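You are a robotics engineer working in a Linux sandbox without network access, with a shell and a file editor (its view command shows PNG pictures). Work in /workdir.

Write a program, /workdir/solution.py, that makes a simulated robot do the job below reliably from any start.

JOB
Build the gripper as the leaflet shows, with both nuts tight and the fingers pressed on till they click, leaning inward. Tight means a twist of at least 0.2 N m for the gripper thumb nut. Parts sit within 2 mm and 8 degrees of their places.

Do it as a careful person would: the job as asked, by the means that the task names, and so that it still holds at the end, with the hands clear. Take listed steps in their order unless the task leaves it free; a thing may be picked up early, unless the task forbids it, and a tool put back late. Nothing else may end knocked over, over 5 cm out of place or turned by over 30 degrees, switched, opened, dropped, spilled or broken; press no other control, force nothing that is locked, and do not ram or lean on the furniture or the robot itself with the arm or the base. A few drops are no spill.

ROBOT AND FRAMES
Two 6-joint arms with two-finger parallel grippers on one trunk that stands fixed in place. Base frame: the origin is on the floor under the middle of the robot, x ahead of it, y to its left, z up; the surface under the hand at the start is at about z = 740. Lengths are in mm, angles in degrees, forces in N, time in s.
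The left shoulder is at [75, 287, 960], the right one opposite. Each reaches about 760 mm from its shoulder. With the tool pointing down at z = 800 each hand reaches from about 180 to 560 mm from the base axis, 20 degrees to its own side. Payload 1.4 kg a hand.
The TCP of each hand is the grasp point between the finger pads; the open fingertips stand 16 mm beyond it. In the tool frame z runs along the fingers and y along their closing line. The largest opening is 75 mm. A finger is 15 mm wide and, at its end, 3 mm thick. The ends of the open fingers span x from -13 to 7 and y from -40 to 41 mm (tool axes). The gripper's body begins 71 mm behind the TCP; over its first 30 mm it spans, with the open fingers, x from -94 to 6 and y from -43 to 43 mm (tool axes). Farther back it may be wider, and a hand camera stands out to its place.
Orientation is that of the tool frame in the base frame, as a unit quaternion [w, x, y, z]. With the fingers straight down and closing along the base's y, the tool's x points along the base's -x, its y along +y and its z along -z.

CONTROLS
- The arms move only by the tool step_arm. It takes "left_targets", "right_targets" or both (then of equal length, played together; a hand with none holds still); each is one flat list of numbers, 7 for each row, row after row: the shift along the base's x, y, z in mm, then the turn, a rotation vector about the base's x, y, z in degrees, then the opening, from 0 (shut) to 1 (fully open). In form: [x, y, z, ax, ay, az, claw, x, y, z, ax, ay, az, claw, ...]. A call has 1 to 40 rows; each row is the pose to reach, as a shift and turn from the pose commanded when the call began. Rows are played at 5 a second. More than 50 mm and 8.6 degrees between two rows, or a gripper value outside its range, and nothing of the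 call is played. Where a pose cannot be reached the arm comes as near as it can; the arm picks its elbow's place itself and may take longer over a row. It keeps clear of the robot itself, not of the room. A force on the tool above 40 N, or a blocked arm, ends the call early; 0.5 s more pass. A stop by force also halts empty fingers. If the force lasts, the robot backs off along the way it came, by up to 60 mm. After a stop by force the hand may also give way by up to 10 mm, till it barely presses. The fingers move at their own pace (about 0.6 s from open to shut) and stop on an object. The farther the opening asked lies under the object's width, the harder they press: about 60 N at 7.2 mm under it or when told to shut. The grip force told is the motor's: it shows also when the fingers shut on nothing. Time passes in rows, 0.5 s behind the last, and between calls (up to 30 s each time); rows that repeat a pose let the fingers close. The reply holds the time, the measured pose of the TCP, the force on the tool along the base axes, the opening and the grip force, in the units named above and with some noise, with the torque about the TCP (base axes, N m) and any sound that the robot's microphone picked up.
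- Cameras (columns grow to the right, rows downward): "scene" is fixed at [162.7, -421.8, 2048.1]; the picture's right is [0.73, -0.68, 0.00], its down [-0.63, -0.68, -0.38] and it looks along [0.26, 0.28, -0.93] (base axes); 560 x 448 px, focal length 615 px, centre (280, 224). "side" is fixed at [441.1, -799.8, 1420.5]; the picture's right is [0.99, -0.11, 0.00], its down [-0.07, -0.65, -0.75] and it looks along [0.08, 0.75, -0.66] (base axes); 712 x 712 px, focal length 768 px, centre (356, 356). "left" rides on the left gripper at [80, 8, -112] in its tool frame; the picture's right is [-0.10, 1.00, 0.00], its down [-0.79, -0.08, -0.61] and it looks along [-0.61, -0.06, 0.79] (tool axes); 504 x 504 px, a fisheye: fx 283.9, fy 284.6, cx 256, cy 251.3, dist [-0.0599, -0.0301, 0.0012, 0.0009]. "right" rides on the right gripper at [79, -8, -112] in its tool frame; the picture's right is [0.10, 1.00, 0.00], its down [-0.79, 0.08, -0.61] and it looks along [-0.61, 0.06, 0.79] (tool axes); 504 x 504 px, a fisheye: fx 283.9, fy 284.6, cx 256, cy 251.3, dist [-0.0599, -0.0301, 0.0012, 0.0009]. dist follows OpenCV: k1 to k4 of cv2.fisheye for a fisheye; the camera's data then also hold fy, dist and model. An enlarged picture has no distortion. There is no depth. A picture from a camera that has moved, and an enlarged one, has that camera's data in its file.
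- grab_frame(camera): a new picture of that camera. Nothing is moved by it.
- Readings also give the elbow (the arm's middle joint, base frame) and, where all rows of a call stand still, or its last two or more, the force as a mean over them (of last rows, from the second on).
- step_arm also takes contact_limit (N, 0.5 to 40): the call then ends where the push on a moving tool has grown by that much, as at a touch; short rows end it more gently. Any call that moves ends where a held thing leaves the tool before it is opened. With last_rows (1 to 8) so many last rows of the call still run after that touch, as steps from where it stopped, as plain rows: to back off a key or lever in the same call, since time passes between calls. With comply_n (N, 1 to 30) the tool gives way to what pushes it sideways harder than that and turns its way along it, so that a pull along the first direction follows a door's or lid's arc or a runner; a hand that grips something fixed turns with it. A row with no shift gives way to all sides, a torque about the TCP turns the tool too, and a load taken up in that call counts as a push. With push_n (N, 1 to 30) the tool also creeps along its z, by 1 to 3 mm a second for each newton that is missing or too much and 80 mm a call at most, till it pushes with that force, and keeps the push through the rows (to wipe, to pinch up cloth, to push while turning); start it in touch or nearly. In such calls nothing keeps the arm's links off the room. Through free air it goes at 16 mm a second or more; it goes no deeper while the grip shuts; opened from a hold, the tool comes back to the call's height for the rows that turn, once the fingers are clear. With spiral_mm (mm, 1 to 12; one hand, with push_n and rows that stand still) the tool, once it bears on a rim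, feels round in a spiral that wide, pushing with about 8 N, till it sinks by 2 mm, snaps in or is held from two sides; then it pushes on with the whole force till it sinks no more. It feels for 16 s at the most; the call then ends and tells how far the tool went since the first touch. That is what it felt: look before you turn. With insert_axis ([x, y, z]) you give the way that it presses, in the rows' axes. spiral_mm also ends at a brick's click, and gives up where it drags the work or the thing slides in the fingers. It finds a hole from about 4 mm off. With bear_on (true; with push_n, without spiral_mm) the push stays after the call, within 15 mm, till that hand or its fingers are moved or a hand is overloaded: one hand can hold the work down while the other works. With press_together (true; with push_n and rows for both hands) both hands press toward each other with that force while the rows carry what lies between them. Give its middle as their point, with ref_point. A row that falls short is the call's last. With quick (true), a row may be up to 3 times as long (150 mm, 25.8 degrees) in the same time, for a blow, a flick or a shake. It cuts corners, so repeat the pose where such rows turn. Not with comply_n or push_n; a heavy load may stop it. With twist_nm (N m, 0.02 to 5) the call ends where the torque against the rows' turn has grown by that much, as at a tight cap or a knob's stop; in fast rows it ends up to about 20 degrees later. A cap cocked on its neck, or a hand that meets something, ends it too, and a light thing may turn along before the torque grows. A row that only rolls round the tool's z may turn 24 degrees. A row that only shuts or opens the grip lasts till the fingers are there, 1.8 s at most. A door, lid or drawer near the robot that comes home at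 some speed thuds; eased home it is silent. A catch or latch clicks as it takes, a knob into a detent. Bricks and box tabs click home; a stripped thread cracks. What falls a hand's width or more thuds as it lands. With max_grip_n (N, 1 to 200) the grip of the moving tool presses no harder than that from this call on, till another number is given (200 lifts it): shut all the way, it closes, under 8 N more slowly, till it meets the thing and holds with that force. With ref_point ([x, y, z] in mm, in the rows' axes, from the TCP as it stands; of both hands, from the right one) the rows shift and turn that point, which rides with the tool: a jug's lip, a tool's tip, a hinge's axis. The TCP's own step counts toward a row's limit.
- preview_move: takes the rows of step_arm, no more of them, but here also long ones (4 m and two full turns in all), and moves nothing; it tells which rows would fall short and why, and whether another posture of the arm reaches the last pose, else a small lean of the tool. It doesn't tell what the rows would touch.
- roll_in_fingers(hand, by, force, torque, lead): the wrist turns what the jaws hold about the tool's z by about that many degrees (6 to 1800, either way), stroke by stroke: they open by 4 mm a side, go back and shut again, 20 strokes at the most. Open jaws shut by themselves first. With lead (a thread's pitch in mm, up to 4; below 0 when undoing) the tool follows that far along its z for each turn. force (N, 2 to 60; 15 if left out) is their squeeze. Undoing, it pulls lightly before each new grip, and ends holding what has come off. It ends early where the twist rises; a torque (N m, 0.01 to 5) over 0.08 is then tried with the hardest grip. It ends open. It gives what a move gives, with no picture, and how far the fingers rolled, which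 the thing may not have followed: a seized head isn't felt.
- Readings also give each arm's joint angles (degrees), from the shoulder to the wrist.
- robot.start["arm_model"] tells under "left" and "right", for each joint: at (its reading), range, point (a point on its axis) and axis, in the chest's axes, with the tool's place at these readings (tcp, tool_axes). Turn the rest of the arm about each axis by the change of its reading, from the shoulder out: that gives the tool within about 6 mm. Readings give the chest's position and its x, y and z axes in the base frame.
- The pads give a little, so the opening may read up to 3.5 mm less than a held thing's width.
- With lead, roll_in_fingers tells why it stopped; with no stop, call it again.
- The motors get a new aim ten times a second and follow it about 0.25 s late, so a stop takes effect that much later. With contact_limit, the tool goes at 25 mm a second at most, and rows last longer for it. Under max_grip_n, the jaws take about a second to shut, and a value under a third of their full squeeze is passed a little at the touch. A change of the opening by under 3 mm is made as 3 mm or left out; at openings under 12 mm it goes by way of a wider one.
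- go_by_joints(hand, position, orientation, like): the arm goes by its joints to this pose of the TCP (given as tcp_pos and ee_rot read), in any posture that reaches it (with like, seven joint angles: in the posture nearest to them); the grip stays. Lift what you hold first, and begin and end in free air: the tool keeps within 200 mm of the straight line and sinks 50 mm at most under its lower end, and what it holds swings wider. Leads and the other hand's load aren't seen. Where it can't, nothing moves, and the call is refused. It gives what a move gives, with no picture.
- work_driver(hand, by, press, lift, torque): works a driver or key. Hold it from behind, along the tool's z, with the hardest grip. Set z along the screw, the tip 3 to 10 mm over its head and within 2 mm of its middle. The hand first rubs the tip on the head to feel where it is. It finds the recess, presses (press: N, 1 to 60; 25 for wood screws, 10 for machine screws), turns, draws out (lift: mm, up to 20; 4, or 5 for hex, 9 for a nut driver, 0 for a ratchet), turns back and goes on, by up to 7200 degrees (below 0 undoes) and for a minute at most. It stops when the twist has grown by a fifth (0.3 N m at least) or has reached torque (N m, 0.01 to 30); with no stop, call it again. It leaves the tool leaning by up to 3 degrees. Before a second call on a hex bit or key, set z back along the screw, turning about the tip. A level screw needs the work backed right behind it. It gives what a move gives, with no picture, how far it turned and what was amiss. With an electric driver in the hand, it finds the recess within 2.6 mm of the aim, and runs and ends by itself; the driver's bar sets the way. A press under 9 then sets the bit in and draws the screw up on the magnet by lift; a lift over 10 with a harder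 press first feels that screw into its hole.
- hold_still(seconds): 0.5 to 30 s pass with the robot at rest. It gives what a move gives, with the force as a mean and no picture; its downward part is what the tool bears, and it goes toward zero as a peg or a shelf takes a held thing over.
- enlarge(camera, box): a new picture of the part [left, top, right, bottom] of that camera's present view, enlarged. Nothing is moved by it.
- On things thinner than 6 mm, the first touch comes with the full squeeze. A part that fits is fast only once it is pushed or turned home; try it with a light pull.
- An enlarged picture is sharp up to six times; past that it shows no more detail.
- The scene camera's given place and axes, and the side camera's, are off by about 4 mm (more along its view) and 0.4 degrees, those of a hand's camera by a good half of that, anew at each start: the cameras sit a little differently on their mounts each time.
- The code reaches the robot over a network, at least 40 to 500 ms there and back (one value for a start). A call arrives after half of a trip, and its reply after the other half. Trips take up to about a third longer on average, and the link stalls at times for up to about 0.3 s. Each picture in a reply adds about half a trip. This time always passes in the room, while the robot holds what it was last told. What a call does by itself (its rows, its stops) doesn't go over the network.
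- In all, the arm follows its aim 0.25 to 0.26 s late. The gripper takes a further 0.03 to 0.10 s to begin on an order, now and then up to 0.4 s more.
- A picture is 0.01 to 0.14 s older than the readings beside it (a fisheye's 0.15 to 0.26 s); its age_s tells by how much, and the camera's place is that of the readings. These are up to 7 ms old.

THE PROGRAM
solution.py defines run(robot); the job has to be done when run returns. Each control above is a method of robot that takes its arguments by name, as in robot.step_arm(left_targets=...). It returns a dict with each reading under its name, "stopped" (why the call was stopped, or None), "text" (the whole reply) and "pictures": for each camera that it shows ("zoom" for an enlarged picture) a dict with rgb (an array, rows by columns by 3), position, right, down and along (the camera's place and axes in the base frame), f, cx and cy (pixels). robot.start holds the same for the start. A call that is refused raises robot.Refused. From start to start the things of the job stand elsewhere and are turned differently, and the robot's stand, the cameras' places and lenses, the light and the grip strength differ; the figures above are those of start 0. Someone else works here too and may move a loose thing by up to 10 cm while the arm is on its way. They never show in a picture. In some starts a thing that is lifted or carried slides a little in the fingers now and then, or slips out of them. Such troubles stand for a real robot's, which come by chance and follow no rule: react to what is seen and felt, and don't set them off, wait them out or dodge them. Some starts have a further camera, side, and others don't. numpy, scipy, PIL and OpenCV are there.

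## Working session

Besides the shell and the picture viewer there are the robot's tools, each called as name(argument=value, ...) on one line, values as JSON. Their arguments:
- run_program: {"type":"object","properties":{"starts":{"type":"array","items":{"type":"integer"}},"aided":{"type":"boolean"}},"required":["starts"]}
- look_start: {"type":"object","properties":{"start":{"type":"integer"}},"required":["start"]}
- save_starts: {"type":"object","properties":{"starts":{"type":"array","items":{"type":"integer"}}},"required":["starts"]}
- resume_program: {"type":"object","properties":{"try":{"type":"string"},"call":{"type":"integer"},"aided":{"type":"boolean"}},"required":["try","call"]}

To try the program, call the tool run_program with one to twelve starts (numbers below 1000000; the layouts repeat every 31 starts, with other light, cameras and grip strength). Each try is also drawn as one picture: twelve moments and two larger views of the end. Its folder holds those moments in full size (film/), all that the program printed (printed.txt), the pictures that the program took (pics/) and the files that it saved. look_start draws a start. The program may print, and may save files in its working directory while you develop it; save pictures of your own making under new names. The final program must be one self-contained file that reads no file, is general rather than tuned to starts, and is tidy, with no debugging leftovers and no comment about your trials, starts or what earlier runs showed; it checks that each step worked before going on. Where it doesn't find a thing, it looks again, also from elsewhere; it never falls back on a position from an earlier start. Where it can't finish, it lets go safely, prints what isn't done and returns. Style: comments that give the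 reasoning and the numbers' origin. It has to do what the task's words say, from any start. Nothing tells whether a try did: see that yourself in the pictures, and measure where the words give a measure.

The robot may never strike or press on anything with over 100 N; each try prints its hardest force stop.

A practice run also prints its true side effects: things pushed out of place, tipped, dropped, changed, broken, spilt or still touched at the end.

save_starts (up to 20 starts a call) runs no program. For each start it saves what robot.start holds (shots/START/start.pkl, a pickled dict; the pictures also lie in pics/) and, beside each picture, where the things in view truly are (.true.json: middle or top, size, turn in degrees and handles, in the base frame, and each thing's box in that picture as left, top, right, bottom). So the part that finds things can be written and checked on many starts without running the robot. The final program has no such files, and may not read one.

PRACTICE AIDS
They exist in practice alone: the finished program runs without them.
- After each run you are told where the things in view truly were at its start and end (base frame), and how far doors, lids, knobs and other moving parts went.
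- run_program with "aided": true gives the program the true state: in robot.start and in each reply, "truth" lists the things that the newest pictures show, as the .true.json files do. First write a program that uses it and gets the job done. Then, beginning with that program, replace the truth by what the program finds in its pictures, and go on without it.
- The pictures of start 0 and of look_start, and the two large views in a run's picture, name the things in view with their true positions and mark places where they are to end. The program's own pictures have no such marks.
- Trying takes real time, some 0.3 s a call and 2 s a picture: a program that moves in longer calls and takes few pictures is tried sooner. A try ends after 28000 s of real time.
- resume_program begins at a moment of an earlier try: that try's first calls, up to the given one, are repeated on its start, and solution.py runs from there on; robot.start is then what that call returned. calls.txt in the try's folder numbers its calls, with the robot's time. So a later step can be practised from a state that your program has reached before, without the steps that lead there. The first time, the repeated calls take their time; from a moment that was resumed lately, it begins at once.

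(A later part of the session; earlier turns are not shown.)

```bash
cd /workdir; cat src/m_job.py
```

```text
from l_find import *
# ---------------------------------------------------------------------------------------------
# The job
# ---------------------------------------------------------------------------------------------
BENCH = (320.0, 0.0)      # here both hands reach all of the gripper with their tools upright
SLIDER_X = 26.0           # where the leaflet shows the sliders' posts
THREAD, PITCH = 7.4, 1.25      # a nut rests this far over the cover till its thread takes
# The leaflet's steps in their order: the part, how many, what it goes on, its place in the frame of
# that, how far over this place the two first meet, and the most N that it is pressed on with.
STEPS = [("servo", 1, "body", (-10, 0, 16), 24, 0),
         ("spacer", 2, "body", (STUD_X, 0, 40), 48.3, 0),
         ("frame", 1, "body", (0, 0, 52), 36.3, 0),
         ("pinion", 1, "servo", (10, 0, 42), 10.5, 0),
         ("slider", 2, "frame", (0, 0, 6), 10.5, 0),
         ("cover", 1, "body", (0, 0, 68.6), 20.2, 0),
         ("nut", 2, "body", (STUD_X, 0, 74.6 + THREAD), 13.7 - THREAD, 0),
         ("finger", 2, "slider", (0, 0, 18), 12.8, 32),
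         ("tip", 2, "finger", (-8, 0, 36), 21, 22)]


class Seat:
    """The place of one part. side tells the body's two ends apart; part is what has been put there."""

    def __init__(self, scene, side, name, mate, offset, entry, push):
        self.scene, self.side, self.name, self.mate_name = scene, side, name, mate
        self.offset, self.entry, self.push = np.array(offset, float), entry, push
        # From this height a part drops home by itself, or is guided well enough to be pressed on.
        self.enough = entry - 4 if push else min(4.5, entry - 3)
        self.alike, self.part, self.arm, self.has_clicked, self.turned = np.eye(4), None, None, False, 0.0

    def built(self, name, side=1):
        return (self.scene.seats.get((name, side)) or self.scene.seats[name, 1]).part

    @property
    def mate(self):
        return self.scene.body if self.mate_name == "body" else self.built(self.mate_name, self.side)

    @property
    def plain(self):
        body, mate = self.scene.body.pose, self.mate.pose
        if self.mate_name == "body":
            return body @ pose(self.offset * [self.side, 1, 1])
        if self.name == "pinion":
            # Square to the frame, its teeth take the sliders just where they belong.
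            return pose(apply(mate, self.offset), self.built("frame").pose[:3, :3])
        if self.name == "slider":
            guide = mate @ level(*self.offset, 180 * (mate[:3, 0] @ body[:3, 0] * self.side < 0))
            gear = inv(guide) @ self.built("pinion").pose
            # The first one's teeth go between the pinion's, whose pitch circle has a radius of 12;
            # the second has to mirror the first.
            out = (SLIDER_X - 12 * np.radians(wrap(yaw_of(gear), 22.5)) if self.side > 0
                   else gear[0, 3] - (inv(guide) @ self.built("slider").pose)[0, 3])
            return guide @ level(gear[0, 3] + out, 0, 0)
        return mate @ pose(self.offset)

    @property
    def pose(self):
        return self.plain @ self.alike

    @property
    def alikes(self):
        return [alike for alike in KINDS[self.name].alike if alike[2, 2] > 0]

    def miss(self, thing):
        return thing.pose[:3, 3] - self.plain[:3, 3]

    def guides(self, thing):
        """Whether the thing is far enough in to go nowhere else."""
        return norm(self.miss(thing)[:2]) < 2 and self.miss(thing)[2] < self.entry - 3.5


def orient(scene, arm):
    """At first the hand may be 30 mm from where it is read. A wide view of all things ties it to them."""
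    tray = scene.trays[arm.side < 0]
    park(scene, arm.other)
    for x, z in ((400, 960), (470, 890)):
        turn = rot(Z * 20 * arm.side * (z < 900)) @ rot(Y * 170)
        travel(scene, arm, within_reach(arm, pose((x, 0.8 * tray.pose[1, 3], z), turn)), MOST_OPENING)
        if not scene.measure(arm.camera, [arm.shoot()], tray, scene.things, loose=1.0, least=0.2):
            raise NotSeen("the trays aren't seen from the hand")


def get_ready(scene):
    first = scene.onlookers[0]
    places = guess_trays(first, first.shoot())
    middle = np.mean([place[1, 3] for place in places])
    # A wall stands 600 mm to the left of the trays' middle, and a forearm needs 150 mm.
    scene.fixtures = KEEP_OUT + [(WALL, level(0, middle + 585, MAT_Z))]
    for arm in scene.arms:
        arm.set_park(np.clip(arm.side * middle + 450 - abs(arm.chain.shoulder[1]), 40, 175))
    survey(scene)
    for arm in scene.arms:
        scene.calibrate_mount(arm)
        orient(scene, arm)


def bring(scene, name, goals, rise):
    """Gets a loose part into a hand that can take it to one of the goals. Tells the last transfer."""
    things = [thing for thing in scene.children(None) if thing.name == name]
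    if not things:
        raise NotSeen(f"no {name} is seen")
    # One that has come to lie on the body has to go first.
    things = [thing for thing in things if corners_of(thing)[:, 2].min() > MAT_Z + 20] or things
    for _ in range(5):
        transfers = [plan(scene, thing, goals, rise) for thing in things]
        transfer = min(filter(None, transfers), key=lambda transfer: transfer.cost, default=None)
        if transfer is None:
            for thing in things:
                thing.lose()
            raise Trouble(f"neither hand can take the {name}")
        thing, things = transfer.thing, [transfer.thing]
        note("PLAN", thing.name, transfer.arm.hand, "cost", transfer.cost, "width", transfer.width, "goal", transfer.goal, "tilt", tilt_of(thing.pose @ transfer.alike @ transfer.grasp), tilt_of(transfer.place @ transfer.grasp))
        grip(scene, transfer)
        lift(scene, transfer.arm, thing)
        if transfer.goal is not None:
            return transfer
        set_down(scene, transfer.arm, thing, transfer.place)
    raise Trouble(f"the {name} doesn't come to lie as planned")


def fetch_body(scene):
    """Sets it on the bench, if it isn't there and can still be gripped from above."""
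    body = scene.body
    is_there = norm(body.pose[:2, 3] - BENCH) < 35 and abs(wrap(yaw_of(body.pose) - 90, 180)) < 25
    if body.is_lost or not is_there and not any(part.name == "finger" for part in scene.children(body)):
        transfer = bring(scene, "body", [level(*BENCH, MAT_Z, yaw) for yaw in (90, -90)], 10)
        set_down(scene, transfer.arm, body, transfer.place)


def take(scene, seat):
    transfer = bring(scene, seat.name, [seat.plain @ alike for alike in seat.alikes], seat.entry)
    seat.arm, seat.alike, seat.has_clicked = transfer.arm, seat.alikes[transfer.goal], False
    mark(scene, "held " + seat.name)
    return transfer.thing


def take_again(scene, seat):
    """Grips the part where it has stuck."""
    thing = seat.part
    transfer = plan(scene, thing, [seat.plain @ alike for alike in seat.alikes], 0)
    if transfer is None:
        raise Trouble(f"neither hand can take the {seat.name}")
    grip(scene, transfer)
    seat.part, seat.arm = None, transfer.arm
    check_grip(scene, seat.arm, thing)
    seat.alike = min(seat.alikes, key=lambda alike: norm(gap(seat.plain @ alike, thing.pose)[3:]))
    return thing


def put_in(scene, seat, thing):
    arm = seat.arm
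    arm.heard.clear()

    def has_clicked():
        seat.has_clicked |= any("snap" in line or "click" in line for line in arm.heard)
        return seat.has_clicked

    free = fit_in(scene, arm, thing, seat)
    if seat.push:
        press_home(arm, seat.push, has_clicked)
        has_clicked()
    arm.relax(free)
    seat.part = thing
    release(scene, arm, thing, scene.body, seat.pose, np.zeros((6, 6)), doubts(0.3, 0.3, 0.2, 0.3, 0.3, 0.5))


def look_at_seat(scene, seat, unlike=None):
    """Measures the part in its seat; with unlike, from another side than that tool pose does."""
    arm, thing = seat.arm, seat.part
    if unlike is not None or norm((arm.pose - seat.pose)[:2, 3]) > 50:
        park(scene, arm.other)
        tool = viewpoint(arm, seat.pose[:3, 3], top_of_body(scene) + JAW_END + 22, unlike)
        travel(scene, arm, arm.pose if tool is None else tool, MOST_OPENING)
    survey_body(scene, arm)
    stray = doubts(0.3, 0.3, max(4, seat.entry / 3), 1.5, 1.5, 1.5) + along_guide(scene, thing, 2 * (seat.name in SLIDING))
    picture = arm.zoom(corners_of(thing, 22))
    return scene.measure(arm.camera, [picture], thing, stray=stray, least=LEAST_QUALITY)


def is_seated(scene, seat):
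    """The job allows 2 mm. One view can't tell a rise from a shift, so a doubtful one gets a second."""
    thing, is_seen = seat.part, False
    for unlike, most in ((None, 1.0), (seat.arm.pose, 1.5)):
        is_seen |= bool(look_at_seat(scene, seat, unlike))
        miss = seat.miss(thing)
        note("BUILT", thing.name, is_seen, gap(seat.pose, thing.pose), seat.has_clicked)
        # A slider may run with the pinion, but the second must not be a tooth (4.7 mm) off the first.
        if is_seen and miss[2] < most and norm(miss[:2]) < (4 if seat.name == "slider" and seat.side > 0 else 2.3):
            return True
    if not is_seen:
        seat.part = None
        thing.lose()
        raise NotSeen(f"the {seat.name} isn't seen in its place")
    return False


def build_in(scene, seat):
    if seat.part is None:
        put_in(scene, seat, take(scene, seat))
    for tries_left in (2, 1, 0):
        # A finger that looks home but wasn't heard to click gets one more push.
        if is_seated(scene, seat) and (seat.name != "finger" or seat.has_clicked or tries_left < 2):
            return
        if tries_left:
            thing = take_again(scene, seat)
            if not seat.guides(thing):
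                lift(scene, seat.arm, thing)
            put_in(scene, seat, thing)
    raise Trouble(f"the {seat.name} doesn't sit right")


# ----- the nuts

def nut_grip(seat, yaw, height):
    """The upright tool with its jaws' ends that far over a nut's seat."""
    return level(*seat.plain[:3, 3], yaw) @ pose((PAD_X, 0, height + JAW_END), rot(Y * 180))


def stroke_range(seat):
    """The yaws at the two ends of the longest clockwise stroke that the arm can make there."""
    yaws = np.arange(0, -720, -5.0)
    fine = seat.arm.strain(np.array([nut_grip(seat, yaw, 8) for yaw in yaws])) < 2
    runs = np.split(np.arange(len(yaws)), np.flatnonzero(np.diff(fine)) + 1)
    longest = max(runs, key=lambda run: len(run) * fine[run[0]])
    if not fine[longest[0]] or len(longest) < 12:
        raise Trouble("the hand can't turn the nut there")
    return yaws[longest[0]], max(yaws[longest[-1]], yaws[longest[0]] - 240)


def turn_nut(seat, by, pace=1.0, **options):
    """Clockwise about the stud. Tells if the twist stopped it."""
    arm = seat.arm
    start, count = arm.pose, int(np.ceil(by / (0.9 * ROW_DEGREES * pace)))
    try:
        arm.follow([shifted(turned(start, -Z * angle, seat.plain[:3, 3]), -Z * PITCH * angle / 360)
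                    for angle in np.linspace(0, by, count + 1)[1:]], pace=pace, **options)
    except Stopped:
        return True
    finally:
        seat.turned += wrap(yaw_of(start) - yaw_of(arm.pose) - 130) + 130
    return False


def start_nut(scene, seat):
    """Sets a nut on its stud and gives it the first turn while the push lasts."""
    nut = take(scene, seat)
    first, last = stroke_range(seat)
    seat.alike = min(seat.alikes, key=lambda alike: norm(gap(seat.plain @ alike @ inv(nut.local),
                                                             nut_grip(seat, first - 8, 0))[3:]))
    free = fit_in(scene, seat.arm, nut, seat)
    seat.turned = 0.0
    turn_nut(seat, first - last - 16)
    seat.arm.relax(free)
    seat.part = nut
    nut.hand_over(scene.body, shifted(seat.plain, -0.5 * Z), np.zeros((6, 6)), doubts(0.1, 0.1, 1, 0.3, 0.3, 0.01))


def regrip_nut(scene, seat, first):
    """Opens, swings back to the yaw first, and shuts on the nut again."""
    arm, nut, body = seat.arm, seat.part, scene.body
    over = seat.miss(nut)[2] + 16
    if norm((arm.pose - nut.pose)[:2, 3]) > 15:
        park(scene, arm.other)
        travel(scene, arm, nut_grip(seat, first, over + 15), 40)
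        survey_body(scene, arm)
    else:
        arm.open(40)
        arm.glide(shifted(arm.pose, Z * 12))
        back = (first + 30 - (yaw_of(arm.pose) - 180)) % 360 - 30
        yaws = np.linspace(first - back, first, int(abs(back) / (1.8 * ROW_DEGREES)) + 2)[1:]
        arm.follow([nut_grip(seat, yaw, over) for yaw in yaws], pace=2)
    nut.blur(doubts(0.01, 0.01, 0.5, 0.01, 0.01, 0.01))
    body.blur(body.sliding(1, 1))
    picture = arm.zoom(corners_of(nut, 25))
    rest = [thing for thing in scene.children(body) if thing is not nut]
    if not scene.measure(arm.camera, [picture], body, rest, body.sliding(3, 3), loose=0.1):
        raise NotSeen("the body isn't seen under the nut")
    if not scene.measure(arm.camera, [picture], nut, stray=doubts(0.01, 0.01, 2, 0.01, 0.01, 0.01)):
        seat.part = None
        nut.lose()
        raise NotSeen("the nut isn't seen on its stud")
    arm.approach(nut_grip(seat, first, seat.miss(nut)[2] + 5), 1.5)
    arm.shut(HARDEST_GRIP)
    note("NUT", seat.miss(nut), "body", body.pose[:2, 3], yaw_of(body.pose), arm.width)
    if not 20 < arm.width < 28:
        raise Trouble("the jaws missed the nut")


def tighten(seat):
    """Turns in short steps. The wrist's friction reads as 0.1 N m, so the 0.2 N m that are asked
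    for are safely passed at 0.36; from about 0.5 on the whole gripper turns on the mat."""
    twists = []
    while len(twists) < 16 and not (len(twists) > 2 and np.mean(twists[-3:]) > 0.48):
        turn_nut(seat, 3)
        twists.append(seat.arm.twist)
        note("more", seat.turned, seat.arm.twist, seat.arm.force)
    return np.convolve(twists, np.ones(3) / 3, "valid").max() > 0.36


def screw_on(scene, seat):
    if seat.part is None:
        start_nut(scene, seat)
    arm, is_snug = seat.arm, False
    first, last = stroke_range(seat)
    for _ in range(int(12 * 360 / (first - last))):      # twice the six turns that it takes
        mark(scene, "stroke")
        regrip_nut(scene, seat, first)
        if is_snug:
            free = arm.aim - arm.q
            is_tight = tighten(seat)
            arm.relax(free)
            if is_tight:
                break
            is_snug = False
        else:
            is_snug = turn_nut(seat, first - last, 2, twist_nm=0.25)
            # A stop before the last turn comes from the arm's own friction.
            is_snug &= seat.turned > 5 * 360 or seat.miss(seat.part)[2] < 2.5 - THREAD
            is_snug |= seat.turned > 7 * 360
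            note("stroke", is_snug, seat.turned, arm.twist, arm.force)
    else:
        raise Trouble("the nut doesn't get tight")
    let_go(arm, 40, 35)
    look_at_seat(scene, seat)
    note("NUT END", seat.miss(seat.part), seat.turned, "body", scene.body.pose[:2, 3], yaw_of(scene.body.pose))
    if seat.turned < 5 * 360 and seat.miss(seat.part)[2] > 1.5 - THREAD:
        raise Trouble("the nut is tight before it is down")


# ----- the last look

def centre_fingers(scene, seat):
    """Pressing on may have run the sliders along their guide. The jaws serve as a gauge: they shut
    on the two tips from outside, or open between them, to the width that these should have."""
    arm, body = seat.arm, scene.body
    tips = [seat.built("tip", side) for side in (1, -1)]
    tip_x = SLIDER_X + seat.offset[0]

    def tool(flip, height):
        return body.pose @ level(0, 0, tips[0].local[2, 3] + 26 + height, flip) @ pose(
            (PAD_X, 0, JAW_END), rot(Y * 180))

    flip = min((90, -90), key=lambda flip: arm.strain(tool(flip, 25)))
    for tries_left in (2, 1, 0):
        park(scene, arm.other)
        travel(scene, arm, tool(flip, 25), MOST_OPENING)
        survey_body(scene, arm)
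        picture = arm.zoom(np.vstack([corners_of(tip, 15) for tip in tips]))
        for tip in tips:
            tip.blur(along_guide(scene, tip, 1))
            scene.measure(arm.camera, [picture], tip)
        off = np.mean([abs(tip.local[0, 3]) for tip in tips]) - tip_x
        note("CENTRE", off, [tip.local[:3, 3] for tip in tips])
        if abs(off) < (0.8 if tries_left else 1.5):
            return
        if tries_left:
            # A tip is 13.6 mm thick, and a jaw 3.4 mm where it meets one.
            gauge = 2 * tip_x + 13.6 if off > 0 else 2 * tip_x - 13.6 - 2 * 3.4
            clear = gauge + 2 * off + 6 * np.sign(off)
            arm.open(clear)
            arm.approach(tool(flip, 4), 0.5)
            arm.approach(tool(flip, -7), 0.4)
            arm.open(gauge)
            let_go(arm, gauge + 6 * np.sign(off), 30)
            for part in scene.children(body):
                if part.name in SLIDING:
                    part.nominal = shifted(part.nominal, -X * off * np.sign(part.local[0, 3]))
    raise Trouble("the sliders don't sit at their places")


# ----- when something goes wrong

def clear_hand(scene, arm):
    """Puts down what the hand still holds, opens it and takes it up."""
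    for thing in scene.children(arm):
        for _ in range(3):
            try:
                arm.play([arm.aim], rest=3)
                put_aside(scene, arm, thing)
                break
            except Slipped:
                break
            except Trouble as trouble:
                print(f"  ({trouble})")
        arm.open(arm.held_width + 12 if arm.held_width else arm.opening)
        seats = [seat for seat in scene.seats.values() if seat.name == thing.name and seat.arm is arm
                 and seat.part is None and norm(seat.miss(thing)[:2]) < 3]
        if seats:
            # Right over its seat, it may well have dropped into it.
            seats[0].part = thing
            thing.hand_over(scene.body, seats[0].pose, np.zeros((6, 6)), doubts(0.3, 0.3, 0.2, 0.3, 0.3, 0.5))
        else:
            thing.lose()
    if norm(gap(arm.pose, arm.parked)[:3]) > 40:
        let_go(arm, max(arm.opening, arm.width + 12), max(885 - lowest(arm.pose, arm.width)[0], 10))
        if scene.lost and not scene.trays[0].is_lost:
            arm.open(MOST_OPENING)
            search_from_hand(scene, arm)


def insist(scene, step, *arguments):
    """Does a step. After trouble it clears the hands, looks at all things anew and begins again."""
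    troubles = (Trouble, scene.robot.Refused)
    for tries_left in range(5, -1, -1):
        try:
            return step(scene, *arguments)
        except troubles as trouble:
            print(trouble)
            note("TROUBLE", trouble)
            mark(scene, "trouble")
        for remedy in (*(partial(clear_hand, arm=arm) for arm in scene.arms), survey):
            try:
                remedy(scene)
            except troubles as trouble:
                print(f"  ({trouble})")
                note("TROUBLE2", trouble)
    raise Trouble("it failed six times")


def mount(scene, seat):
    search_with_hands(scene)
    fetch_body(scene)
    (screw_on if seat.name == "nut" else build_in)(scene, seat)


def park_both(scene):
    for arm in scene.arms:
        park(scene, arm)


def agenda(scene):
    for name, count, *how in STEPS:
        for side in (1, -1)[:count]:
            scene.seats.setdefault((name, side), Seat(scene, side, name, *how))
    return ([("finding the parts", get_ready)]
            + [(f"{name} {1 + (side < 0)}", mount, seat) for (name, side), seat in scene.seats.items()]
            + [("centring the sliders", centre_fingers, scene.seats["tip", -1]), ("parking the hands", park_both)])


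def work(scene, first=0):
    steps = agenda(scene)
    for number, (label, *step) in list(enumerate(steps))[first:]:
        mark(scene, "step %d %s" % (number, label))
        try:
            insist(scene, *step)
        except Trouble:
            print("Not done:", ", ".join(label for label, *_ in steps[number:-1]))
            return
    print("The gripper is built.")


def mark(scene, label):
    pass
```

```bash
cd /workdir; cat src/j_plan.py src/h_grasp.py src/d_parts.py
```

```text
from i_scene import *
# ---------------------------------------------------------------------------------------------
# Planning: which hand takes a part how, and where it is put down on the way if it has to be
# regripped, turned over or passed to the other hand
# ---------------------------------------------------------------------------------------------
TRANSFER_COST = 12.0      # in the units of Arm.strain
SPOTS = [(x, side * y) for side in (1, -1) for x, y in ((340, 190), (310, 280), (345, 350))] \
    + [(450, 0)]
HAND_CORNERS = np.vstack([apply(place, shape.corners) for shape, place in hand_shapes(np.eye(4), 0)])
ON_JAW = np.arange(len(HAND_CORNERS)) < len(HAND_CORNERS) - len(PALM.corners) - len(CAMERA_ARM.corners)


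def lowest(tools, openings):
    """The height of the hand's lowest corner, and of its lowest corner behind the jaws' ends."""
    up = tools[..., 2, :3]
    heights = up @ HAND_CORNERS.T - np.abs(up[..., 1:2]) * np.asarray(openings)[..., None] / 2 * ON_JAW
    heights = heights + tools[..., 2, 3:]
    return heights.min(-1), heights[..., HAND_CORNERS[:, 2] < -40].min(-1)


def tilt_of(tools):
    return np.degrees(np.arccos(np.clip(-tools[..., 2, 2], -1, 1)))


def way_out(tool):
    """Up, as nearly as the jaws can go without rubbing on what lies between them."""
    return unit(Z - tool[:3, 1] * tool[2, 1])


def posture_costs(arm, tools, widths, floor, rise, most_tilt=62):
    """What it costs to grip at these tool poses and to rise from there; inf where it can't be done."""
    costs = np.full(tools.shape[:-2], np.inf)
    ends, backs = lowest(tools, np.minimum(widths + 8, MOST_OPENING))
    tilts = tilt_of(tools)
    fine = (ends > floor + 0.9) & (backs > floor + 5) & (tilts < most_tilt + 0.5)
    raised = tools[fine]
    raised[:, 2, 3] += rise
    offsets = arm.offsets
    costs[fine] = (np.maximum(arm.strain(tools[fine], offsets), arm.strain(raised, offsets))
                   + tilts[fine] / 15 + np.maximum(floor + 2.2 - ends[fine], 0)
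                   + np.maximum(floor + 12 - backs[fine], 0) / 3)
    return costs


def best_opening(tool, width, obstacles):
    """The opening that leaves the most room to both the part and its neighbours, and that room."""
    margins = [min(margin, (MOST_OPENING - width) / 2) for margin in (8, 5.5, 3.5, 2.5)]
    room, margin = -np.inf, None
    for trial in margins:
        if min(trial, 6) > room:
            left = min(trial, clearance(hand_shapes(tool, width + 2 * trial), obstacles, 6))
            room, margin = max((room, margin), (left, trial), key=lambda pair: pair[0])
    return width + 2 * margin, room


def crowding(tool, width, obstacles):
    room = best_opening(tool, width, obstacles)[1]
    return np.inf if room < 0.8 else 1.5 * max(4.5 - room, 0) + 4 * max(2 - room, 0)


class Transfer:
    """One pick and place. alike is the turn that makes the thing's pose the one meant here; goal
    is the number of the goal that is reached, or None if the thing is only laid down, at place."""

    def __init__(self, thing, arm, alike, grasp, width, pinch, goal, place, cost):
        self.thing, self.arm, self.alike, self.grasp, self.width = thing, arm, alike, grasp, width
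        self.pinch, self.axis = pinch
        self.goal, self.place, self.cost = goal, place, cost


def free_spots(scene, thing):
    room = Shape([cylinder(0, 0, 2 * max(thing.shape.radius, 45) + 20, 0, 60)], pitch=10)
    others = scene.obstacles(thing, *scene.children(thing))
    return [p for p in SPOTS if clearance([(room, level(*p, MAT_Z))], others, 1) > 0]


def waypoints(scene, thing, finishing):
    """For each arm and grasp: the least cost of going on by way of a free spot on the mat, and the
    pose in which the part is then let go. finishing is the cost of going straight to the goal."""
    kind = thing.kind
    grasps, widths, costs, _, _, beside = kind.grasps
    spots = free_spots(scene, thing)
    # A round part on its side might roll away, so it is only ever stood on an end.
    rests = [rest for rest in kind.rests if not kind.is_round or abs(rest[2, 2]) > 0.9]
    places = np.array([level(*spot, MAT_Z, yaw) @ rest
                       for spot in spots for rest in rests for yaw in range(0, 360, 15)])
    tools = places[:, None] @ grasps
    taking = np.array([posture_costs(arm, tools, widths, MAT_Z, 30) for arm in scene.arms])
    # Where the jaws reach under the part, it is let go up to 5 mm over the mat.
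    drops = np.clip(MAT_Z + 2.2 - lowest(tools, np.minimum(widths + 8, MOST_OPENING))[0], 0, 5)
    tools[..., 2, 3] += drops
    laying = np.array([posture_costs(arm, tools, widths, MAT_Z, 30) for arm in scene.arms]) + drops
    # A part that is let go 10 degrees off its rest drops onto it; some can't be turned over otherwise.
    choices = np.c_[np.arange(len(grasps)), beside]
    onward = np.full(finishing.shape, np.inf)
    for _ in range(3):
        rest_of_way = (taking + (costs + np.minimum(finishing, onward))[:, None]).min((0, 2))
        total = laying + rest_of_way[:, None] + TRANSFER_COST
        tipped = total.min(1)[:, choices] + [0, 8, 8]
        onward = tipped.min(2)
    used = choices[np.arange(len(grasps)), tipped.argmin(2)]
    where = np.take_along_axis(total.argmin(1), used, 1)
    return onward, tools[where, used] @ np.linalg.inv(grasps)


def plan(scene, thing, goals, rise):
    """The first transfer of the cheapest way to one of the goals, which are entered from rise mm
    above. None if there is no way."""
    kind, arms = thing.kind, scene.arms
    grasps, widths, costs, pinches, firm, _ = kind.grasps
    others = scene.obstacles(thing)
    picks, puts = (thing.pose @ kind.alike)[:, None] @ grasps, np.array(goals)[:, None] @ grasps
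    floor = scene.floor(apply(thing.pose, thing.shape.middle))
    picking = np.array([posture_costs(arm, picks, widths, floor, 25) for arm in arms]) + costs
    putting = np.array([posture_costs(arm, puts, widths, MAT_Z, rise + 15, kind.tilt) for arm in arms])
    putting += np.where(firm, tilt_of(puts) / 8, np.inf)
    known = {}

    def checked(costs_of_arms, tools, which, grasp):
        """Adds the cost of nearness to other things, which takes time, and so only when asked."""
        key = (id(tools), which, grasp)
        if key in known:
            return True
        known[key] = crowding(tools[which, grasp], widths[grasp], others)
        costs_of_arms[:, which, grasp] += known[key]
        return False

    def cheapest(onward):
        while True:
            total = picking.min(1) + np.minimum(putting.min(1), onward)
            arm, grasp = np.unravel_index(total.argmin(), total.shape)
            if not np.isfinite(total[arm, grasp]):
                return None
            source, goal = picking[arm, :, grasp].argmin(), putting[arm, :, grasp].argmin()
            if putting[arm, goal, grasp] > onward[arm, grasp]:
                goal = None
            if checked(picking, picks, source, grasp) and (goal is None or checked(putting, puts, goal, grasp)):
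                return total[arm, grasp], arm, source, grasp, goal

    best, places = cheapest(np.full((2, len(grasps)), np.inf)), None
    if best is None or best[0] > TRANSFER_COST + 4:
        for arm, goal, grasp in np.argwhere(putting < putting.min() + 8)[:400]:
            checked(putting, puts, goal, grasp)
        onward, places = waypoints(scene, thing, putting.min(1))
        best = cheapest(onward)
    if best is None:
        return None
    cost, arm, source, grasp, goal = best
    return Transfer(thing, arms[arm], kind.alike[source], grasps[grasp], widths[grasp], pinches[grasp], goal,
                    places[arm, grasp] if goal is None else goals[goal], cost)


def within_reach(arm, tool):
    """The pose, drawn toward the shoulder as far as the elbow needs."""
    for _ in range(30):
        if arm.chain.inverse(tool)[1] - max(arm.offsets[2], 0) > 17:
            break
        tool = shifted(tool, 5 * unit((arm.chain.shoulder - tool[:3, 3]) * [1, 1, 0]))
    return tool


def travel(scene, arm, tool, opening=None, pace=1.0):
    """From free air to free air: up no higher than needed, so that a part that slips falls gently,
    over by the joints, and down."""
    held = scene.children(arm)
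    load = [part for thing in held for part in scene.shapes_of(thing, thing.local)]
    obstacles = scene.obstacles(*held, *(part for thing in held for part in scene.children(thing)))
    tops = [apply(place, shape.corners)[:, 2].max() for shape, place in obstacles]
    width = max(arm.width, opening or 0)

    def room(at, enough):
        shapes = hand_shapes(at, width) + [(shape, at @ place) for shape, place in load]
        low = min(apply(place, shape.corners)[:, 2].min() for shape, place in shapes)
        near = [obstacle for obstacle, top in zip(obstacles, tops) if top > low - enough]
        return min(low - MAT_Z - TRAY_FLOOR, clearance(shapes, near, enough))

    start = arm.pose
    lower, upper = sorted((start[2, 3], tool[2, 3]))
    for height in (lower, *(upper + 20 * np.arange(10))):
        ends = [within_reach(arm, shifted(p, Z * max(height - p[2, 3], 0))) for p in (start, tool)]
        first, last = (arm.joints_for(p) for p in ends)
        count = int(max(norm(gap(*ends)[:3]) / 12, np.abs(last - first).max() / 5)) + 2
        # At speed the tool strays some 8 mm from its path; near the ends it is slow and may have
        # less room.
        shares = sorted(np.linspace(0, 1, count + 1)[1:-1], key=lambda s: abs(s - 0.5))
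        needs = [min(16, 7 + 3 * count * min(s, 1 - s)) for s in shares]
        if all(room(arm.links(first + (last - first) * s)[-1], need) >= need for s, need in zip(shares, needs)):
            break
    goal = arm.joints_for(tool)
    easing = [first + (last - first) * s for s in (0.5 / count, 1 - 0.5 / count)]
    # A heavy load hangs some 25 mm under the aim, so the aim keeps its lead.
    lead = (arm.aim - arm.q) * (arm.load > 0)
    arm.play(lead + [first, first, *easing, last, last, (last + goal) / 2, goal], opening, pace, rest=1)


from g_arm import *
# ---------------------------------------------------------------------------------------------
# How each part can be held, how it can lie, and which of its poses look and fit alike
# ---------------------------------------------------------------------------------------------
MAT_Z = 740.0
LEANS = (0, 4, -4, 7, -7, 10, -10)


def turns(count, flip=False):
    about_z = [level(0, 0, 0, 360 * k / count) for k in range(count)]
    return about_z + [p @ pose(Z * flip, rot(X * 180)) for p in about_z if flip]


class Kind:
    """A kind of part. Each hold is (point between two faces, closing axis, width, depths that the
    jaws' ends may reach beyond that point, leans of the closing axis, cost). force is the grip in N,
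    tilt the most that the tool may be off the upright when the part is built in. The lesser holds
    are off its middle or weak, and only serve to move it."""

    def __init__(self, name, alike, weight_at, force, tilt, holds, lesser=(), mass=0.0):
        self.name, self.shape, self.alike, self.mass = name, SHAPES[name], np.array(alike), mass
        self.weight_at, self.force, self.tilt = np.array(weight_at, float), force, tilt
        self.holds, self.firm = holds + list(lesser), len(holds)
        self.is_round = len(alike) >= 16
        self._grasps = self._rests = None

    @property
    def grasps(self):
        """Tool poses in the part's frame, with their widths, costs, pinched points, firmness, and
        for each the two grasps that come 10 degrees further round (itself where there is none)."""
        if self._grasps is None:
            found, numbers = [], {}
            for hold, (point, axis, width, depths, leans, cost) in enumerate(self.holds):
                first = -Z if abs(axis @ Z) < 0.5 else X
                for side, depth, lean, step in product((1, -1), depths, leans, range(36)):
                    along = rot(axis * 10 * step) @ first
                    turn = np.c_[np.cross(side * axis, along), side * axis, along]
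                    straight = pose(point - turn @ [PAD_X, 0, JAW_END - depth], turn)
                    # With a lean, the higher jaw still has to reach that depth.
                    deeper = width / 2 * abs(np.tan(np.radians(lean)))
                    tool = turned(straight, turn[:, 0] * lean, np.array(point, float))
                    tool = shifted(tool, tool[:3, 2] * deeper)
                    if clearance(hand_shapes(straight, width + 7), [(self.shape, np.eye(4))], 2) >= 1.5:
                        numbers[hold, side, depth, lean, step] = len(found)
                        found.append((tool, width, cost + abs(lean) / 2 + depths.index(depth),
                                      (point, axis), hold < self.firm))
            beside = [[numbers.get((*key[:4], (key[4] + by) % 36), number) for by in (-1, 1)]
                      for key, number in numbers.items()]
            self._grasps = [np.array(column, float) for column in zip(*found)] + [np.array(beside)]
        return self._grasps

    @property
    def rests(self):
        """The poses in which it lies still on z = 0, with its weight over the origin; upright first."""
        if self._rests is None:
            corners, self._rests = self.shape.corners, []
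            downs = [-Z, Z] + ([X] if self.is_round else list(Solid(corners).normals))
            for down in downs:
                lie = Rotation.align_vectors([-Z], [down])[0].as_matrix()
                points = (corners - self.weight_at) @ lie.T
                foot = points[points[:, 2] < points[:, 2].min() + 0.05, :2]
                rolls = self.is_round and down is X
                if not rolls and (np.linalg.matrix_rank(foot - foot[0], 0.1) < 2
                                  or ConvexHull(foot).equations[:, 2].max() > 0.12 * points[:, 2].min()):
                    continue
                known = [(rest @ self.alike)[:, 2, :3] for rest in self._rests]
                if not any((ups @ lie[2]).max() > 0.999 for ups in known):
                    self._rests.append(pose(-lie @ self.weight_at - Z * points[:, 2].min(), lie))
        return self._rests


BETWEEN_TEETH = rot(Z * 11.25) @ Y
KINDS = {kind.name: kind for kind in (
    Kind("body", turns(1), (0, 0, 22), 60, 35,
         [((0, 0, 26), Y, 58, (9, 5), LEANS, 0)], mass=0.85),
    Kind("servo", turns(1), (0, 0, 18), 30, 20,
         [((0, 0, 31), Y, 20, (3.5,), (0,), 0), ((0, 0, 31), X, 40, (3.5,), (0,), 3)],
         [((0, 0, 19), Y, 20, (5,), (0,), 2), ((0, 0, 19), X, 40, (5,), (0,), 3)]),
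    Kind("spacer", turns(24, 12), (0, 0, 6), 25, 20,
         [((0, 0, 6), Y, 16, (3.5, 2), (0,), 0)]),
    Kind("frame", turns(2), (0, 0, 7), 40, 20,
         [((0, 0, 10), Y, 58, (6, 2), LEANS, 0)],
         [((0, y, 13), Y, 6.6, (4.5,), LEANS, 2) for y in (-25.7, 25.7)]),
    Kind("pinion", turns(16, 10), (0, 0, 5), 25, 20,
         [((0, 0, 5), BETWEEN_TEETH, 26.5, (2.5, 1), (0,), 0)]),
    Kind("slider", turns(1), (-13, 10, 8), 30, 20,
         [((0, 0, 25), Y, 12, (4.5,), (0,), 0), ((0, 0, 25), X, 10.8, (4.5,), (0,), 0)],
         [((0, 7, 5), Y, 30, (2.5,), (0,), 4), ((-22, 18, 5), Z, 10, (2,), (0,), 4)]),
    Kind("cover", turns(2), (0, 0, 2.9), 40, 10,
         [((0, 0, 2.9), Y, 58, (1.6,), LEANS, 0)],
         [((x, y, 2.9), Y, 21.5, (4, 1.6), LEANS, 2) for x in (-26.8, 26.8) for y in (-18.25, 18.25)]),
    Kind("nut", turns(24), (0, 0, 8), 30, 1,
         [((0, 0, 9), Y, 25.3, (4.5,), (0,), 0)]),
    Kind("finger", turns(1), (-3, 0, 22), 50, 20,
         [((-5, 0, 28), Y, 20, (8,), (0,), 0)],
         [((-8, 0, 47), X, 6, (8, 4.5), (0,), 1), ((0, 0, 10), X, 18, (5,), (0,), 3)]),
    Kind("tip", turns(2), (0, 0, 14), 20, 20,
         [((0, 0, 16), Y, 21, (8, 4), (0,), 0), ((0, 0, 16), X, 13, (8, 4), (0,), 3)]),
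)}
from c_view import *
# ---------------------------------------------------------------------------------------------
# The kit. Sizes in mm, measured by fitting these shapes to enlarged pictures of the parts.
# Each frame has z up as the part is built in, with its origin in the part's underside.
# ---------------------------------------------------------------------------------------------
STUD_X = 66.0
TOOTH_PITCH = np.pi * 1.5      # module 1.5: the pinion has 16 teeth and is 27 mm across


def plate(height, holes):
    """The guide frame and the cover share the body's outline and its two stud holes."""
    for_studs = [cylinder(x, 0, 8.8, 0, height) for x in (-STUD_X, STUD_X)]
    return Shape([box(-76, 76, -29, 29, 0, height, 4, 0.3)], holes + for_studs, pitch=3)


def slider():
    """Its origin lies under the post; the rack runs toward -x."""
    teeth = [Prism([[x - 1.7, 13.87], [x - 0.5, 10.5], [x + 0.5, 10.5], [x + 1.7, 13.87]], 0, 10)
             for x in -9.55 - TOOTH_PITCH * np.arange(9)]
    return Shape([box(-7, 7, -8, 13.87, 0, 10), box(-51, 7, 13.87, 22, 0, 10),
                  box(-6.6, 6.6, -7, 7, 10, 17.8, 0.8, 0.8),
                  box(-5.4, 5.4, -6, 6, 17.8, 30.8, 1, 1)] + teeth, pitch=1.5)


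def pinion():
    tooth = [[9.6, -1.55], [13.4, -0.52], [13.4, 0.52], [9.6, 1.55]]
    teeth = [Prism(tooth, 0, 10, frame=level(0, 0, 0, 22.5 * k)) for k in range(16)]
    return Shape([cylinder(0, 0, 20.25, 0, 10)] + teeth, [cylinder(0, 0, 6.3, 0, 10)], pitch=2.5)


def finger():
    """Its origin lies under the socket; it leans toward -x."""
    on_edge = pose(turn=np.c_[X, Z, -Y])
    bend = [[-9, 20], [9, 20], [-2, 36], [-14, 36], [-14, 30]]
    return Shape([box(-9, 9, -10, 10, 0, 20, 0.4, 0.3), Prism(bend, -10, 10, 0, 0.3, on_edge),
                  box(-11, -5, -7, 7, 36, 57, 1, 1)], [box(-5.8, 5.8, -6.4, 6.4, 0, 14)],
                 [box(-9, 9, -10, 10, 14.1, 14.11)], pitch=1.5)


def tip():
    """Ribs stand out of its wide faces, and a groove runs round under its top."""
    return Shape([box(-6.55, 6.55, -10.5, 10.5, 0, 26, 1.6, 1.6),
                  box(-6.8, 6.8, -8.3, 8.3, 3.5, 23.4, 1.15, 1.15)], [box(-3.3, 3.3, -7.3, 7.3, 0, 22)],
                 [box(-6.55, 6.55, -10.5, 10.5, 22.8, 22.81, 1.6)], pitch=1.5)


SHAPES = {
    "body": Shape([box(-76, 76, -29, 29, 8, 40, 4, 0.3), cylinder(0, 0, 83.8, 0.3, 7.3, 0.8)]
                  + [cylinder(x, 0, 7.85, 40, 88.3, 1.6) for x in (-STUD_X, STUD_X)],
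                  [box(-30.4, 10.4, -10.4, 10.4, 16, 40)], pitch=3),
    "servo": Shape([box(-20, 20, -10, 10, 0, 35.7, 1, 1), cylinder(10, 0, 5.8, 35.7, 52, 1.5)],
                   seams=[box(-20.1, 20.1, -10.1, 10.1, 12.3, 24.2, 1)]),
    "spacer": Shape([cylinder(0, 0, 16, 0, 12, 0.5)], [cylinder(0, 0, 8.8, 0, 12)]),
    "frame": plate(16.5, [box(-41, 41, -22.4, 22.4, 6, 16.5), cylinder(0, 0, 9, 0, 6)]),
    "pinion": pinion(),
    "slider": slider(),
    "cover": plate(5.8, [box(x, x + 29.6, -7.5, 7.5, 0, 5.8) for x in (-41.6, 12)]),
    "nut": Shape([cylinder(0, 0, 25.3, 4, 14), cylinder(0, 0, 14, 0, 4)],
                 [cylinder(0, 0, 9.6, 9, 14)]),
    "finger": finger(),
    "tip": tip(),
    "tray": Shape([box(-120, 120, -125, 125, 0, 12, 10, 1)],
                  [box(-117, 117, -122, 122, 4, 12, 8)], pitch=6),
}

# The robot's hand in its tool frame, measured the same way.
MOST_OPENING = 75.0
JAW_END = 16.0       # the jaws end this far beyond the TCP
PAD_X = -1.0         # the middle of their ends


def jaw(side, sections, pitch):
    """Sections are (z, back x, front x, thickness); the pad lies in y = 0."""
    rings = [[[x, side * y, z] for x in (back, front) for y in (0, thick)]
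             for z, back, front, thick in sections]
    return Shape([Solid(a + b) for a, b in zip(rings, rings[1:])], pitch=pitch)


JAW_SECTIONS = [(JAW_END, -5.8, 5.4, 2.65), (-10.6, -26.3, 6.3, 7.4), (-50, -51.7, 6.3, 23.6)]
JAWS = {side: jaw(side, JAW_SECTIONS, 2) for side in (-1, 1)}
JAW_ROOTS = {side: jaw(side, [(-44, -48, 7, 21), (-58, -94, 7, 25), (-71, -94, 7, 25)], 12)
             for side in (-1, 1)}
PALM = Shape([box(-94, 8, -50, 50, -105, -62), box(-94, -10, -34, 34, -200, -105)], pitch=12)
CAMERA_ARM = Shape([box(70, 104, -24, 24, -137, -102), box(-10, 70, -12, 12, -138, -112)], pitch=12)


def hand_shapes(tool, opening):
    """The hand as a list of (shape, pose)."""
    jaws = [(shapes[side], tool @ pose(Y * side * opening / 2))
            for shapes in (JAWS, JAW_ROOTS) for side in (-1, 1)]
    return jaws + [(PALM, tool), (CAMERA_ARM, tool)]
```

```bash
cd /workdir; cat src/i_scene.py src/a_geom.py src/f_belief.py
```

```text
from h_grasp import *
# ---------------------------------------------------------------------------------------------
# The things on the table, and how they are measured with a camera
# ---------------------------------------------------------------------------------------------
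KIT = {"body": 1, "servo": 1, "spacer": 2, "frame": 1, "pinion": 1, "slider": 2, "cover": 1, "nut": 2,
       "finger": 2, "tip": 2}
TRAY_FLOOR = 4.0
RIM = Shape([box(-120, 120, -125, 125, 0, 12)], [box(-116, 116, -121, 121, -1, 13)], pitch=4)
# In the right tray the cover lies on two rails, 8 mm over the floor.
RAILS_Y, RAILS_HIGH = 72.0, 8.0
RAILS = Shape([box(x - 3, x + 3, RAILS_Y - 27, RAILS_Y + 27, 4, 4 + RAILS_HIGH) for x in (-50, 50)], pitch=4)
# Room kept free round the leaflet, which leans back 30 degrees behind the trays, and the robot's stand.
KEEP_OUT = [(Shape([Solid([[x, y, z] for x, z in ((688, 740), (900, 740), (900, 1105))
                           for y in (-600, 600)])], pitch=60), np.eye(4)),
            (Shape([box(-100, STAND_X, -600, 600, 700, STAND_Z)], pitch=60), np.eye(4))]
WALL = Shape([box(0, 900, 0, 50, 0, 600)], pitch=60)


class NotSeen(Trouble):
    pass


class Thing(Frame):
    """A part or a tray. Its parent is None (it lies loose), an arm, or the body it is built into."""

    def __init__(self, belief, name):
        super().__init__(belief, None, np.eye(4), np.eye(6))
        self.name, self.shape, self.kind = name, SHAPES[name], KINDS.get(name)
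        self.is_lost = True
        # Blur and shading shift its outline by some 0.2 mm, alike in picture after picture. So it
        # looks nearer or farther than it is by a share, which is an unknown too.
        self.swell_doubt = doubts(0.2 / self.shape.half.mean())
        self.swell = belief.add(self.swell_doubt)

    def hand_over(self, *arguments):
        super().hand_over(*arguments)
        self.belief.fade(self.swell, 0.6, (1 - 0.6 ** 2) * self.swell_doubt)

    def sliding(self, mm, degrees):
        """The doubt of a thing that lies flat: it may be shifted and turned, but not tipped."""
        is_spinning = self.kind and self.kind.is_round and self.name != "pinion"
        axes = carried(pose(turn=self.pose[:3, :3].T))
        doubt = axes @ doubts(mm, mm, 0.05, 0.05, 0.05, degrees) @ axes.T
        return doubt * np.outer(*[[1, 1, 1, 1, 1, 0.001 if is_spinning else 1]] * 2) + 1e-6 * np.eye(6)

    def lay(self, place, mm, degrees):
        self.put(None, place, np.eye(6))
        self.put(None, place, self.sliding(mm, degrees))
        self.is_lost = False

    def lose(self):
        self.put(None, self.pose, np.eye(6))
        self.is_lost = True

    def distrust(self):
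        """A loose thing is to be looked for anew; one that is built in can't have gone far."""
        if self.parent is None:
            self.lose()


class Scene:
    def __init__(self, robot):
        self.robot, self.belief = robot, Belief()
        self.arms = [Arm(robot, hand, self.belief) for hand in ("left", "right")]
        self.arms[0].other, self.arms[1].other = self.arms[::-1]
        self.onlookers = [Onlooker(robot, name, self.belief)
                          for name in ("scene", "side") if name in robot.start["pictures"]]
        self.trays, self.fixtures = [Thing(self.belief, "tray") for _ in range(2)], list(KEEP_OUT)
        self.kit = [Thing(self.belief, name) for name, count in KIT.items() for _ in range(count)]
        self.body, self.seats = self.kit[0], {}

    @property
    def things(self):
        """The parts whose places are known."""
        return [thing for thing in self.kit if not thing.is_lost]

    @property
    def lost(self):
        return [thing for thing in self.kit if thing.is_lost]

    def children(self, parent):
        return [thing for thing in self.things if thing.parent is parent]

    def shapes_of(self, thing, place):
        """A thing and what is built into it as a list of (shape, pose), were it at that place."""
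        return [(thing.shape, place)] + [(t.shape, place @ t.local) for t in self.children(thing)]

    def floor(self, point, name=None):
        """The height of what a loose thing lies on there."""
        if name == "cover" and norm(apply(inv(self.trays[1].pose), point)[:2] - [0, RAILS_Y]) < 30:
            return MAT_Z + TRAY_FLOOR + RAILS_HIGH
        for tray in self.trays:
            if np.all(np.abs(apply(inv(tray.pose), point)[:2]) < tray.shape.half[:2]):
                return MAT_Z + TRAY_FLOOR
        return MAT_Z

    def obstacles(self, *but):
        things = [thing for thing in self.kit if not thing.is_lost or thing is self.body]
        return ([(thing.shape, thing.pose) for thing in things if thing not in but]
                + [(RIM, tray.pose) for tray in self.trays] + [(RAILS, self.trays[1].pose)] + self.fixtures)

    def relation(self, camera, thing):
        """The pose in which the thing's middle seems to lie in the camera's frame, and its rates."""
        at = thing.pose @ pose(thing.shape.middle)
        where, rates = inv(camera.pose) @ at, thing.rates(at) - camera.rates(at)
        rates[:3, thing.swell] = (where[:3, 3] @ where[:3, :3])[:, None]
        return shifted(where, where[:3, 3] * self.belief.mean[thing.swell]), rates

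    def measure(self, camera, pictures, thing, company=(), stray=None, least=0.3, loose=0.0):
        """Fits a thing, with others that keep their places to it within loose mm, and learns from
        that. stray is the doubt of a jump that it may have made. Returns the fit, or None."""
        where, rates = self.relation(camera, thing)
        to_middle = inv(thing.pose @ pose(thing.shape.middle))
        parts = [(t.shape, to_middle @ t.pose) for t in (thing, *company)]
        screens = [(t.shape, t.pose) for t in self.things if t is not thing and t not in company]
        if camera.parent:
            screens += hand_shapes(camera.parent.pose, camera.parent.width)[:-1]
        screens = [(shape, where @ to_middle @ place) for shape, place in screens]
        # The shapes are true to about 0.12 mm, which a small thing turns into much doubt about its
        # distance and its angles.
        error = 0.12 + loose
        size = max(norm(apply(place, shape.middle)) + shape.radius for shape, place in parts)
        view = unit(inv(where)[:3, 3])
        noise = block_diag(error ** 2 * (np.eye(3) + np.outer(view, view) * (norm(where[:3, 3]) / size / 2) ** 2),
                           np.degrees(error / size) ** 2 * np.eye(3))
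        doubt = rates @ self.belief.cov @ rates.T + noise
        fit = locate(pictures, where, parts, screens, doubt, np.zeros(3))
        jumped = False
        if stray is not None:
            wider = doubt + rates[:, thing.span] @ stray @ rates[:, thing.span].T
            other = locate(pictures, where, parts, screens, wider, np.zeros(3))
            jumped = other.quality > fit.quality + 0.03 + 3 / max(other.count, 1)
            fit = other if jumped else fit
        if fit.quality < least or fit.count < 12:
            return None
        if jumped:
            thing.blur(stray)
        self.belief.learn(lambda: self.relation(camera, thing), noise, fit)
        return fit

    def calibrate_mount(self, arm):
        """Finds how the hand's camera sits, from the open jaws in its picture."""
        tool = Frame(self.belief, arm, np.eye(4), 1e-9 * np.eye(6))
        tool.shape, tool.swell = Shape([box(-1, 1, -1, 1, -1, 1)]), self.belief.add(doubts(0.002))
        jaws = hand_shapes(np.eye(4), arm.width)[:2]
        ends = apply(arm.pose, [[0, y * (arm.width / 2 + 8), z] for y in (-1, 1) for z in (16, -35)])
        pictures = [arm.zoom(ends)]
        where, rates = self.relation(arm.camera, tool)
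        noise = doubts(0.15, 0.1, 0.15, 0.1, 0.1, 0.1)
        screens = [(Shape([box(-94, 10, -62, 62, -250, -48)], pitch=60), where)]
        fit = locate(pictures, where, jaws, screens, rates @ self.belief.cov @ rates.T + noise, np.zeros(3))
        if fit.quality > 0.3:
            self.belief.learn(lambda: self.relation(arm.camera, tool), noise, fit)
        return fit


from functools import partial
from itertools import product

import cv2
import numpy as np
from scipy.linalg import block_diag
from scipy.optimize import linear_sum_assignment
from scipy.spatial import ConvexHull
from scipy.spatial.transform import Rotation

# ---------------------------------------------------------------------------------------------
# Rigid poses: 4 x 4 matrices in mm. Angles are in degrees wherever they are written down.
# ---------------------------------------------------------------------------------------------
X, Y, Z = np.eye(3)


def rot(vector):
    """The turn about a vector by its length in degrees."""
    return cv2.Rodrigues(np.radians(np.asarray(vector, float)))[0]


def rotvec(matrix):
    return np.degrees(Rotation.from_matrix(matrix[:3, :3]).as_rotvec())


def pose(place=(0, 0, 0), turn=None):
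    out = np.eye(4)
    out[:3, 3] = place
    if turn is not None:
        out[:3, :3] = turn
    return out


def level(x, y, z, yaw=0.0):
    return pose((x, y, z), rot(Z * yaw))


def inv(p):
    return pose(-p[:3, :3].T @ p[:3, 3], p[:3, :3].T)


def apply(p, points):
    return np.asarray(points, float) @ p[:3, :3].T + p[:3, 3]


def shifted(p, by):
    return pose(p[:3, 3] + by, p[:3, :3])


def turned(p, vector, about):
    """The pose after a turn about a point."""
    turn = rot(vector)
    return pose(about + turn @ (p[:3, 3] - about), turn @ p[:3, :3])


def norm(v):
    return float(np.linalg.norm(v))


def unit(v):
    return v / np.maximum(np.linalg.norm(v, axis=-1, keepdims=True), 1e-12)


def wrap(angle, period=360.0):
    return (angle + period / 2) % period - period / 2


def yaw_of(p):
    return float(np.degrees(np.arctan2(p[1, 0], p[0, 0])))


def angle_between(a, b):
    return float(np.degrees(np.arccos(np.clip(unit(a) @ unit(b), -1, 1))))


def gap(a, b):
    """From pose a to pose b: the shift (mm) and the turn (degrees), in the outer frame's axes."""
    return np.r_[b[:3, 3] - a[:3, 3], rotvec(b[:3, :3] @ a[:3, :3].T)]


def moved(p, by):
    """The reverse of gap."""
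    return pose(p[:3, 3] + by[:3], rot(by[3:]) @ p[:3, :3])


def displaced(by, about=np.zeros(3)):
    """The motion that turns by by[3:] about a point and then shifts by by[:3]."""
    turn = rot(by[3:])
    return pose(by[:3] + about - turn @ about, turn)


def carried(p):
    """Maps a small displacement of the frame p, in its own axes, to the outer frame's."""
    out = np.zeros((6, 6))
    out[:3, :3] = out[3:, 3:] = p[:3, :3]
    out[:3, 3:] = np.radians(np.cross(p[:3, 3], p[:3, :3].T)).T
    return out


def doubts(*sigmas):
    """The covariance of independent errors."""
    return np.diag(np.square(np.array(sigmas, float)))


from e_kin import *
# ---------------------------------------------------------------------------------------------
# What is known only roughly (the arms' flaws, the cameras' mounts, the things' places) is held in
# one extended Kalman filter, so that every picture improves all that it bears on.
# ---------------------------------------------------------------------------------------------
class Belief:
    def __init__(self):
        self.mean, self.cov = np.zeros(0), np.zeros((0, 0))

    def add(self, doubt):
        """Makes room for more unknowns and tells where they are."""
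        first = len(self.mean)
        self.mean, self.cov = np.r_[self.mean, np.zeros(len(doubt))], block_diag(self.cov, doubt)
        return slice(first, len(self.mean))

    def fade(self, span, kept, doubt):
        """Some unknowns have drifted: a share of their values is kept, and doubt is added."""
        kept = np.broadcast_to(kept, len(doubt))
        self.mean[span] *= kept
        self.cov[span] *= kept[:, None]
        self.cov[:, span] *= kept
        self.cov[span, span] += doubt

    def replace(self, span, rates, doubt):
        """Some unknowns give way to new ones, which depend on all the old ones by these rates."""
        shared = rates @ self.cov
        self.cov[span], self.cov[:, span] = shared, shared.T
        self.cov[span, span] = shared @ rates.T + doubt
        self.mean[span] = 0

    def learn(self, relation, noise, fit):
        """Takes in a fit. relation() gives the expected pose in the camera's frame and its rates."""
        before = self.mean.copy()
        for _ in range(3):
            where, rates = relation()
            doubt = rates @ self.cov @ rates.T + noise
            gain = self.cov @ np.linalg.solve(doubt, rates).T
            miss = gap(np.eye(4), inv(where) @ fit.where)
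            self.mean = before + gain @ (miss + rates @ (self.mean - before))
        left = np.linalg.inv(np.linalg.inv(doubt) + fit.information)
        self.cov = self.cov - gain @ (doubt - left) @ gain.T
        self.cov = (self.cov + self.cov.T) / 2


class Frame:
    """A pose that rides with a parent (None: the room) and is known within some doubt."""

    def __init__(self, belief, parent, local, doubt):
        self.belief, self.span = belief, belief.add(doubt)
        self.parent, self.nominal = parent, local

    def put(self, parent, local, doubt):
        self.parent, self.nominal = parent, local
        self.belief.fade(self.span, 0.0, doubt)

    def hand_over(self, parent, place, kept, doubt):
        """It now lies at that place of the room and rides with another parent. kept maps its old
        error against that parent to the new one, and doubt is added, both in the room's axes."""
        axes = carried(pose(turn=place[:3, :3]))
        rates = self.rates(place) - (parent.rates(place) if parent else 0)
        self.belief.replace(self.span, axes.T @ kept @ axes @ rates, axes.T @ doubt @ axes)
        self.parent, self.nominal = parent, inv(parent.pose) @ place if parent else place

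    def in_own_axes(self, doubt, about):
        """A doubt that is given in the room's axes, with its turns about a point of the room."""
        rates = carried(inv(self.pose) @ pose(about))
        return rates @ doubt @ rates.T

    def blur(self, doubt):
        self.belief.fade(self.span, 1.0, doubt)

    @property
    def local(self):
        return self.nominal @ displaced(self.belief.mean[self.span])

    @property
    def pose(self):
        return self.parent.pose @ self.local if self.parent else self.local

    def rates(self, at):
        """How a frame that rides with this one, and now lies at that pose, moves with the unknowns."""
        out = self.parent.rates(at) if self.parent else np.zeros((6, len(self.belief.mean)))
        out[:, self.span] += carried(inv(at) @ self.pose)
        return out
```

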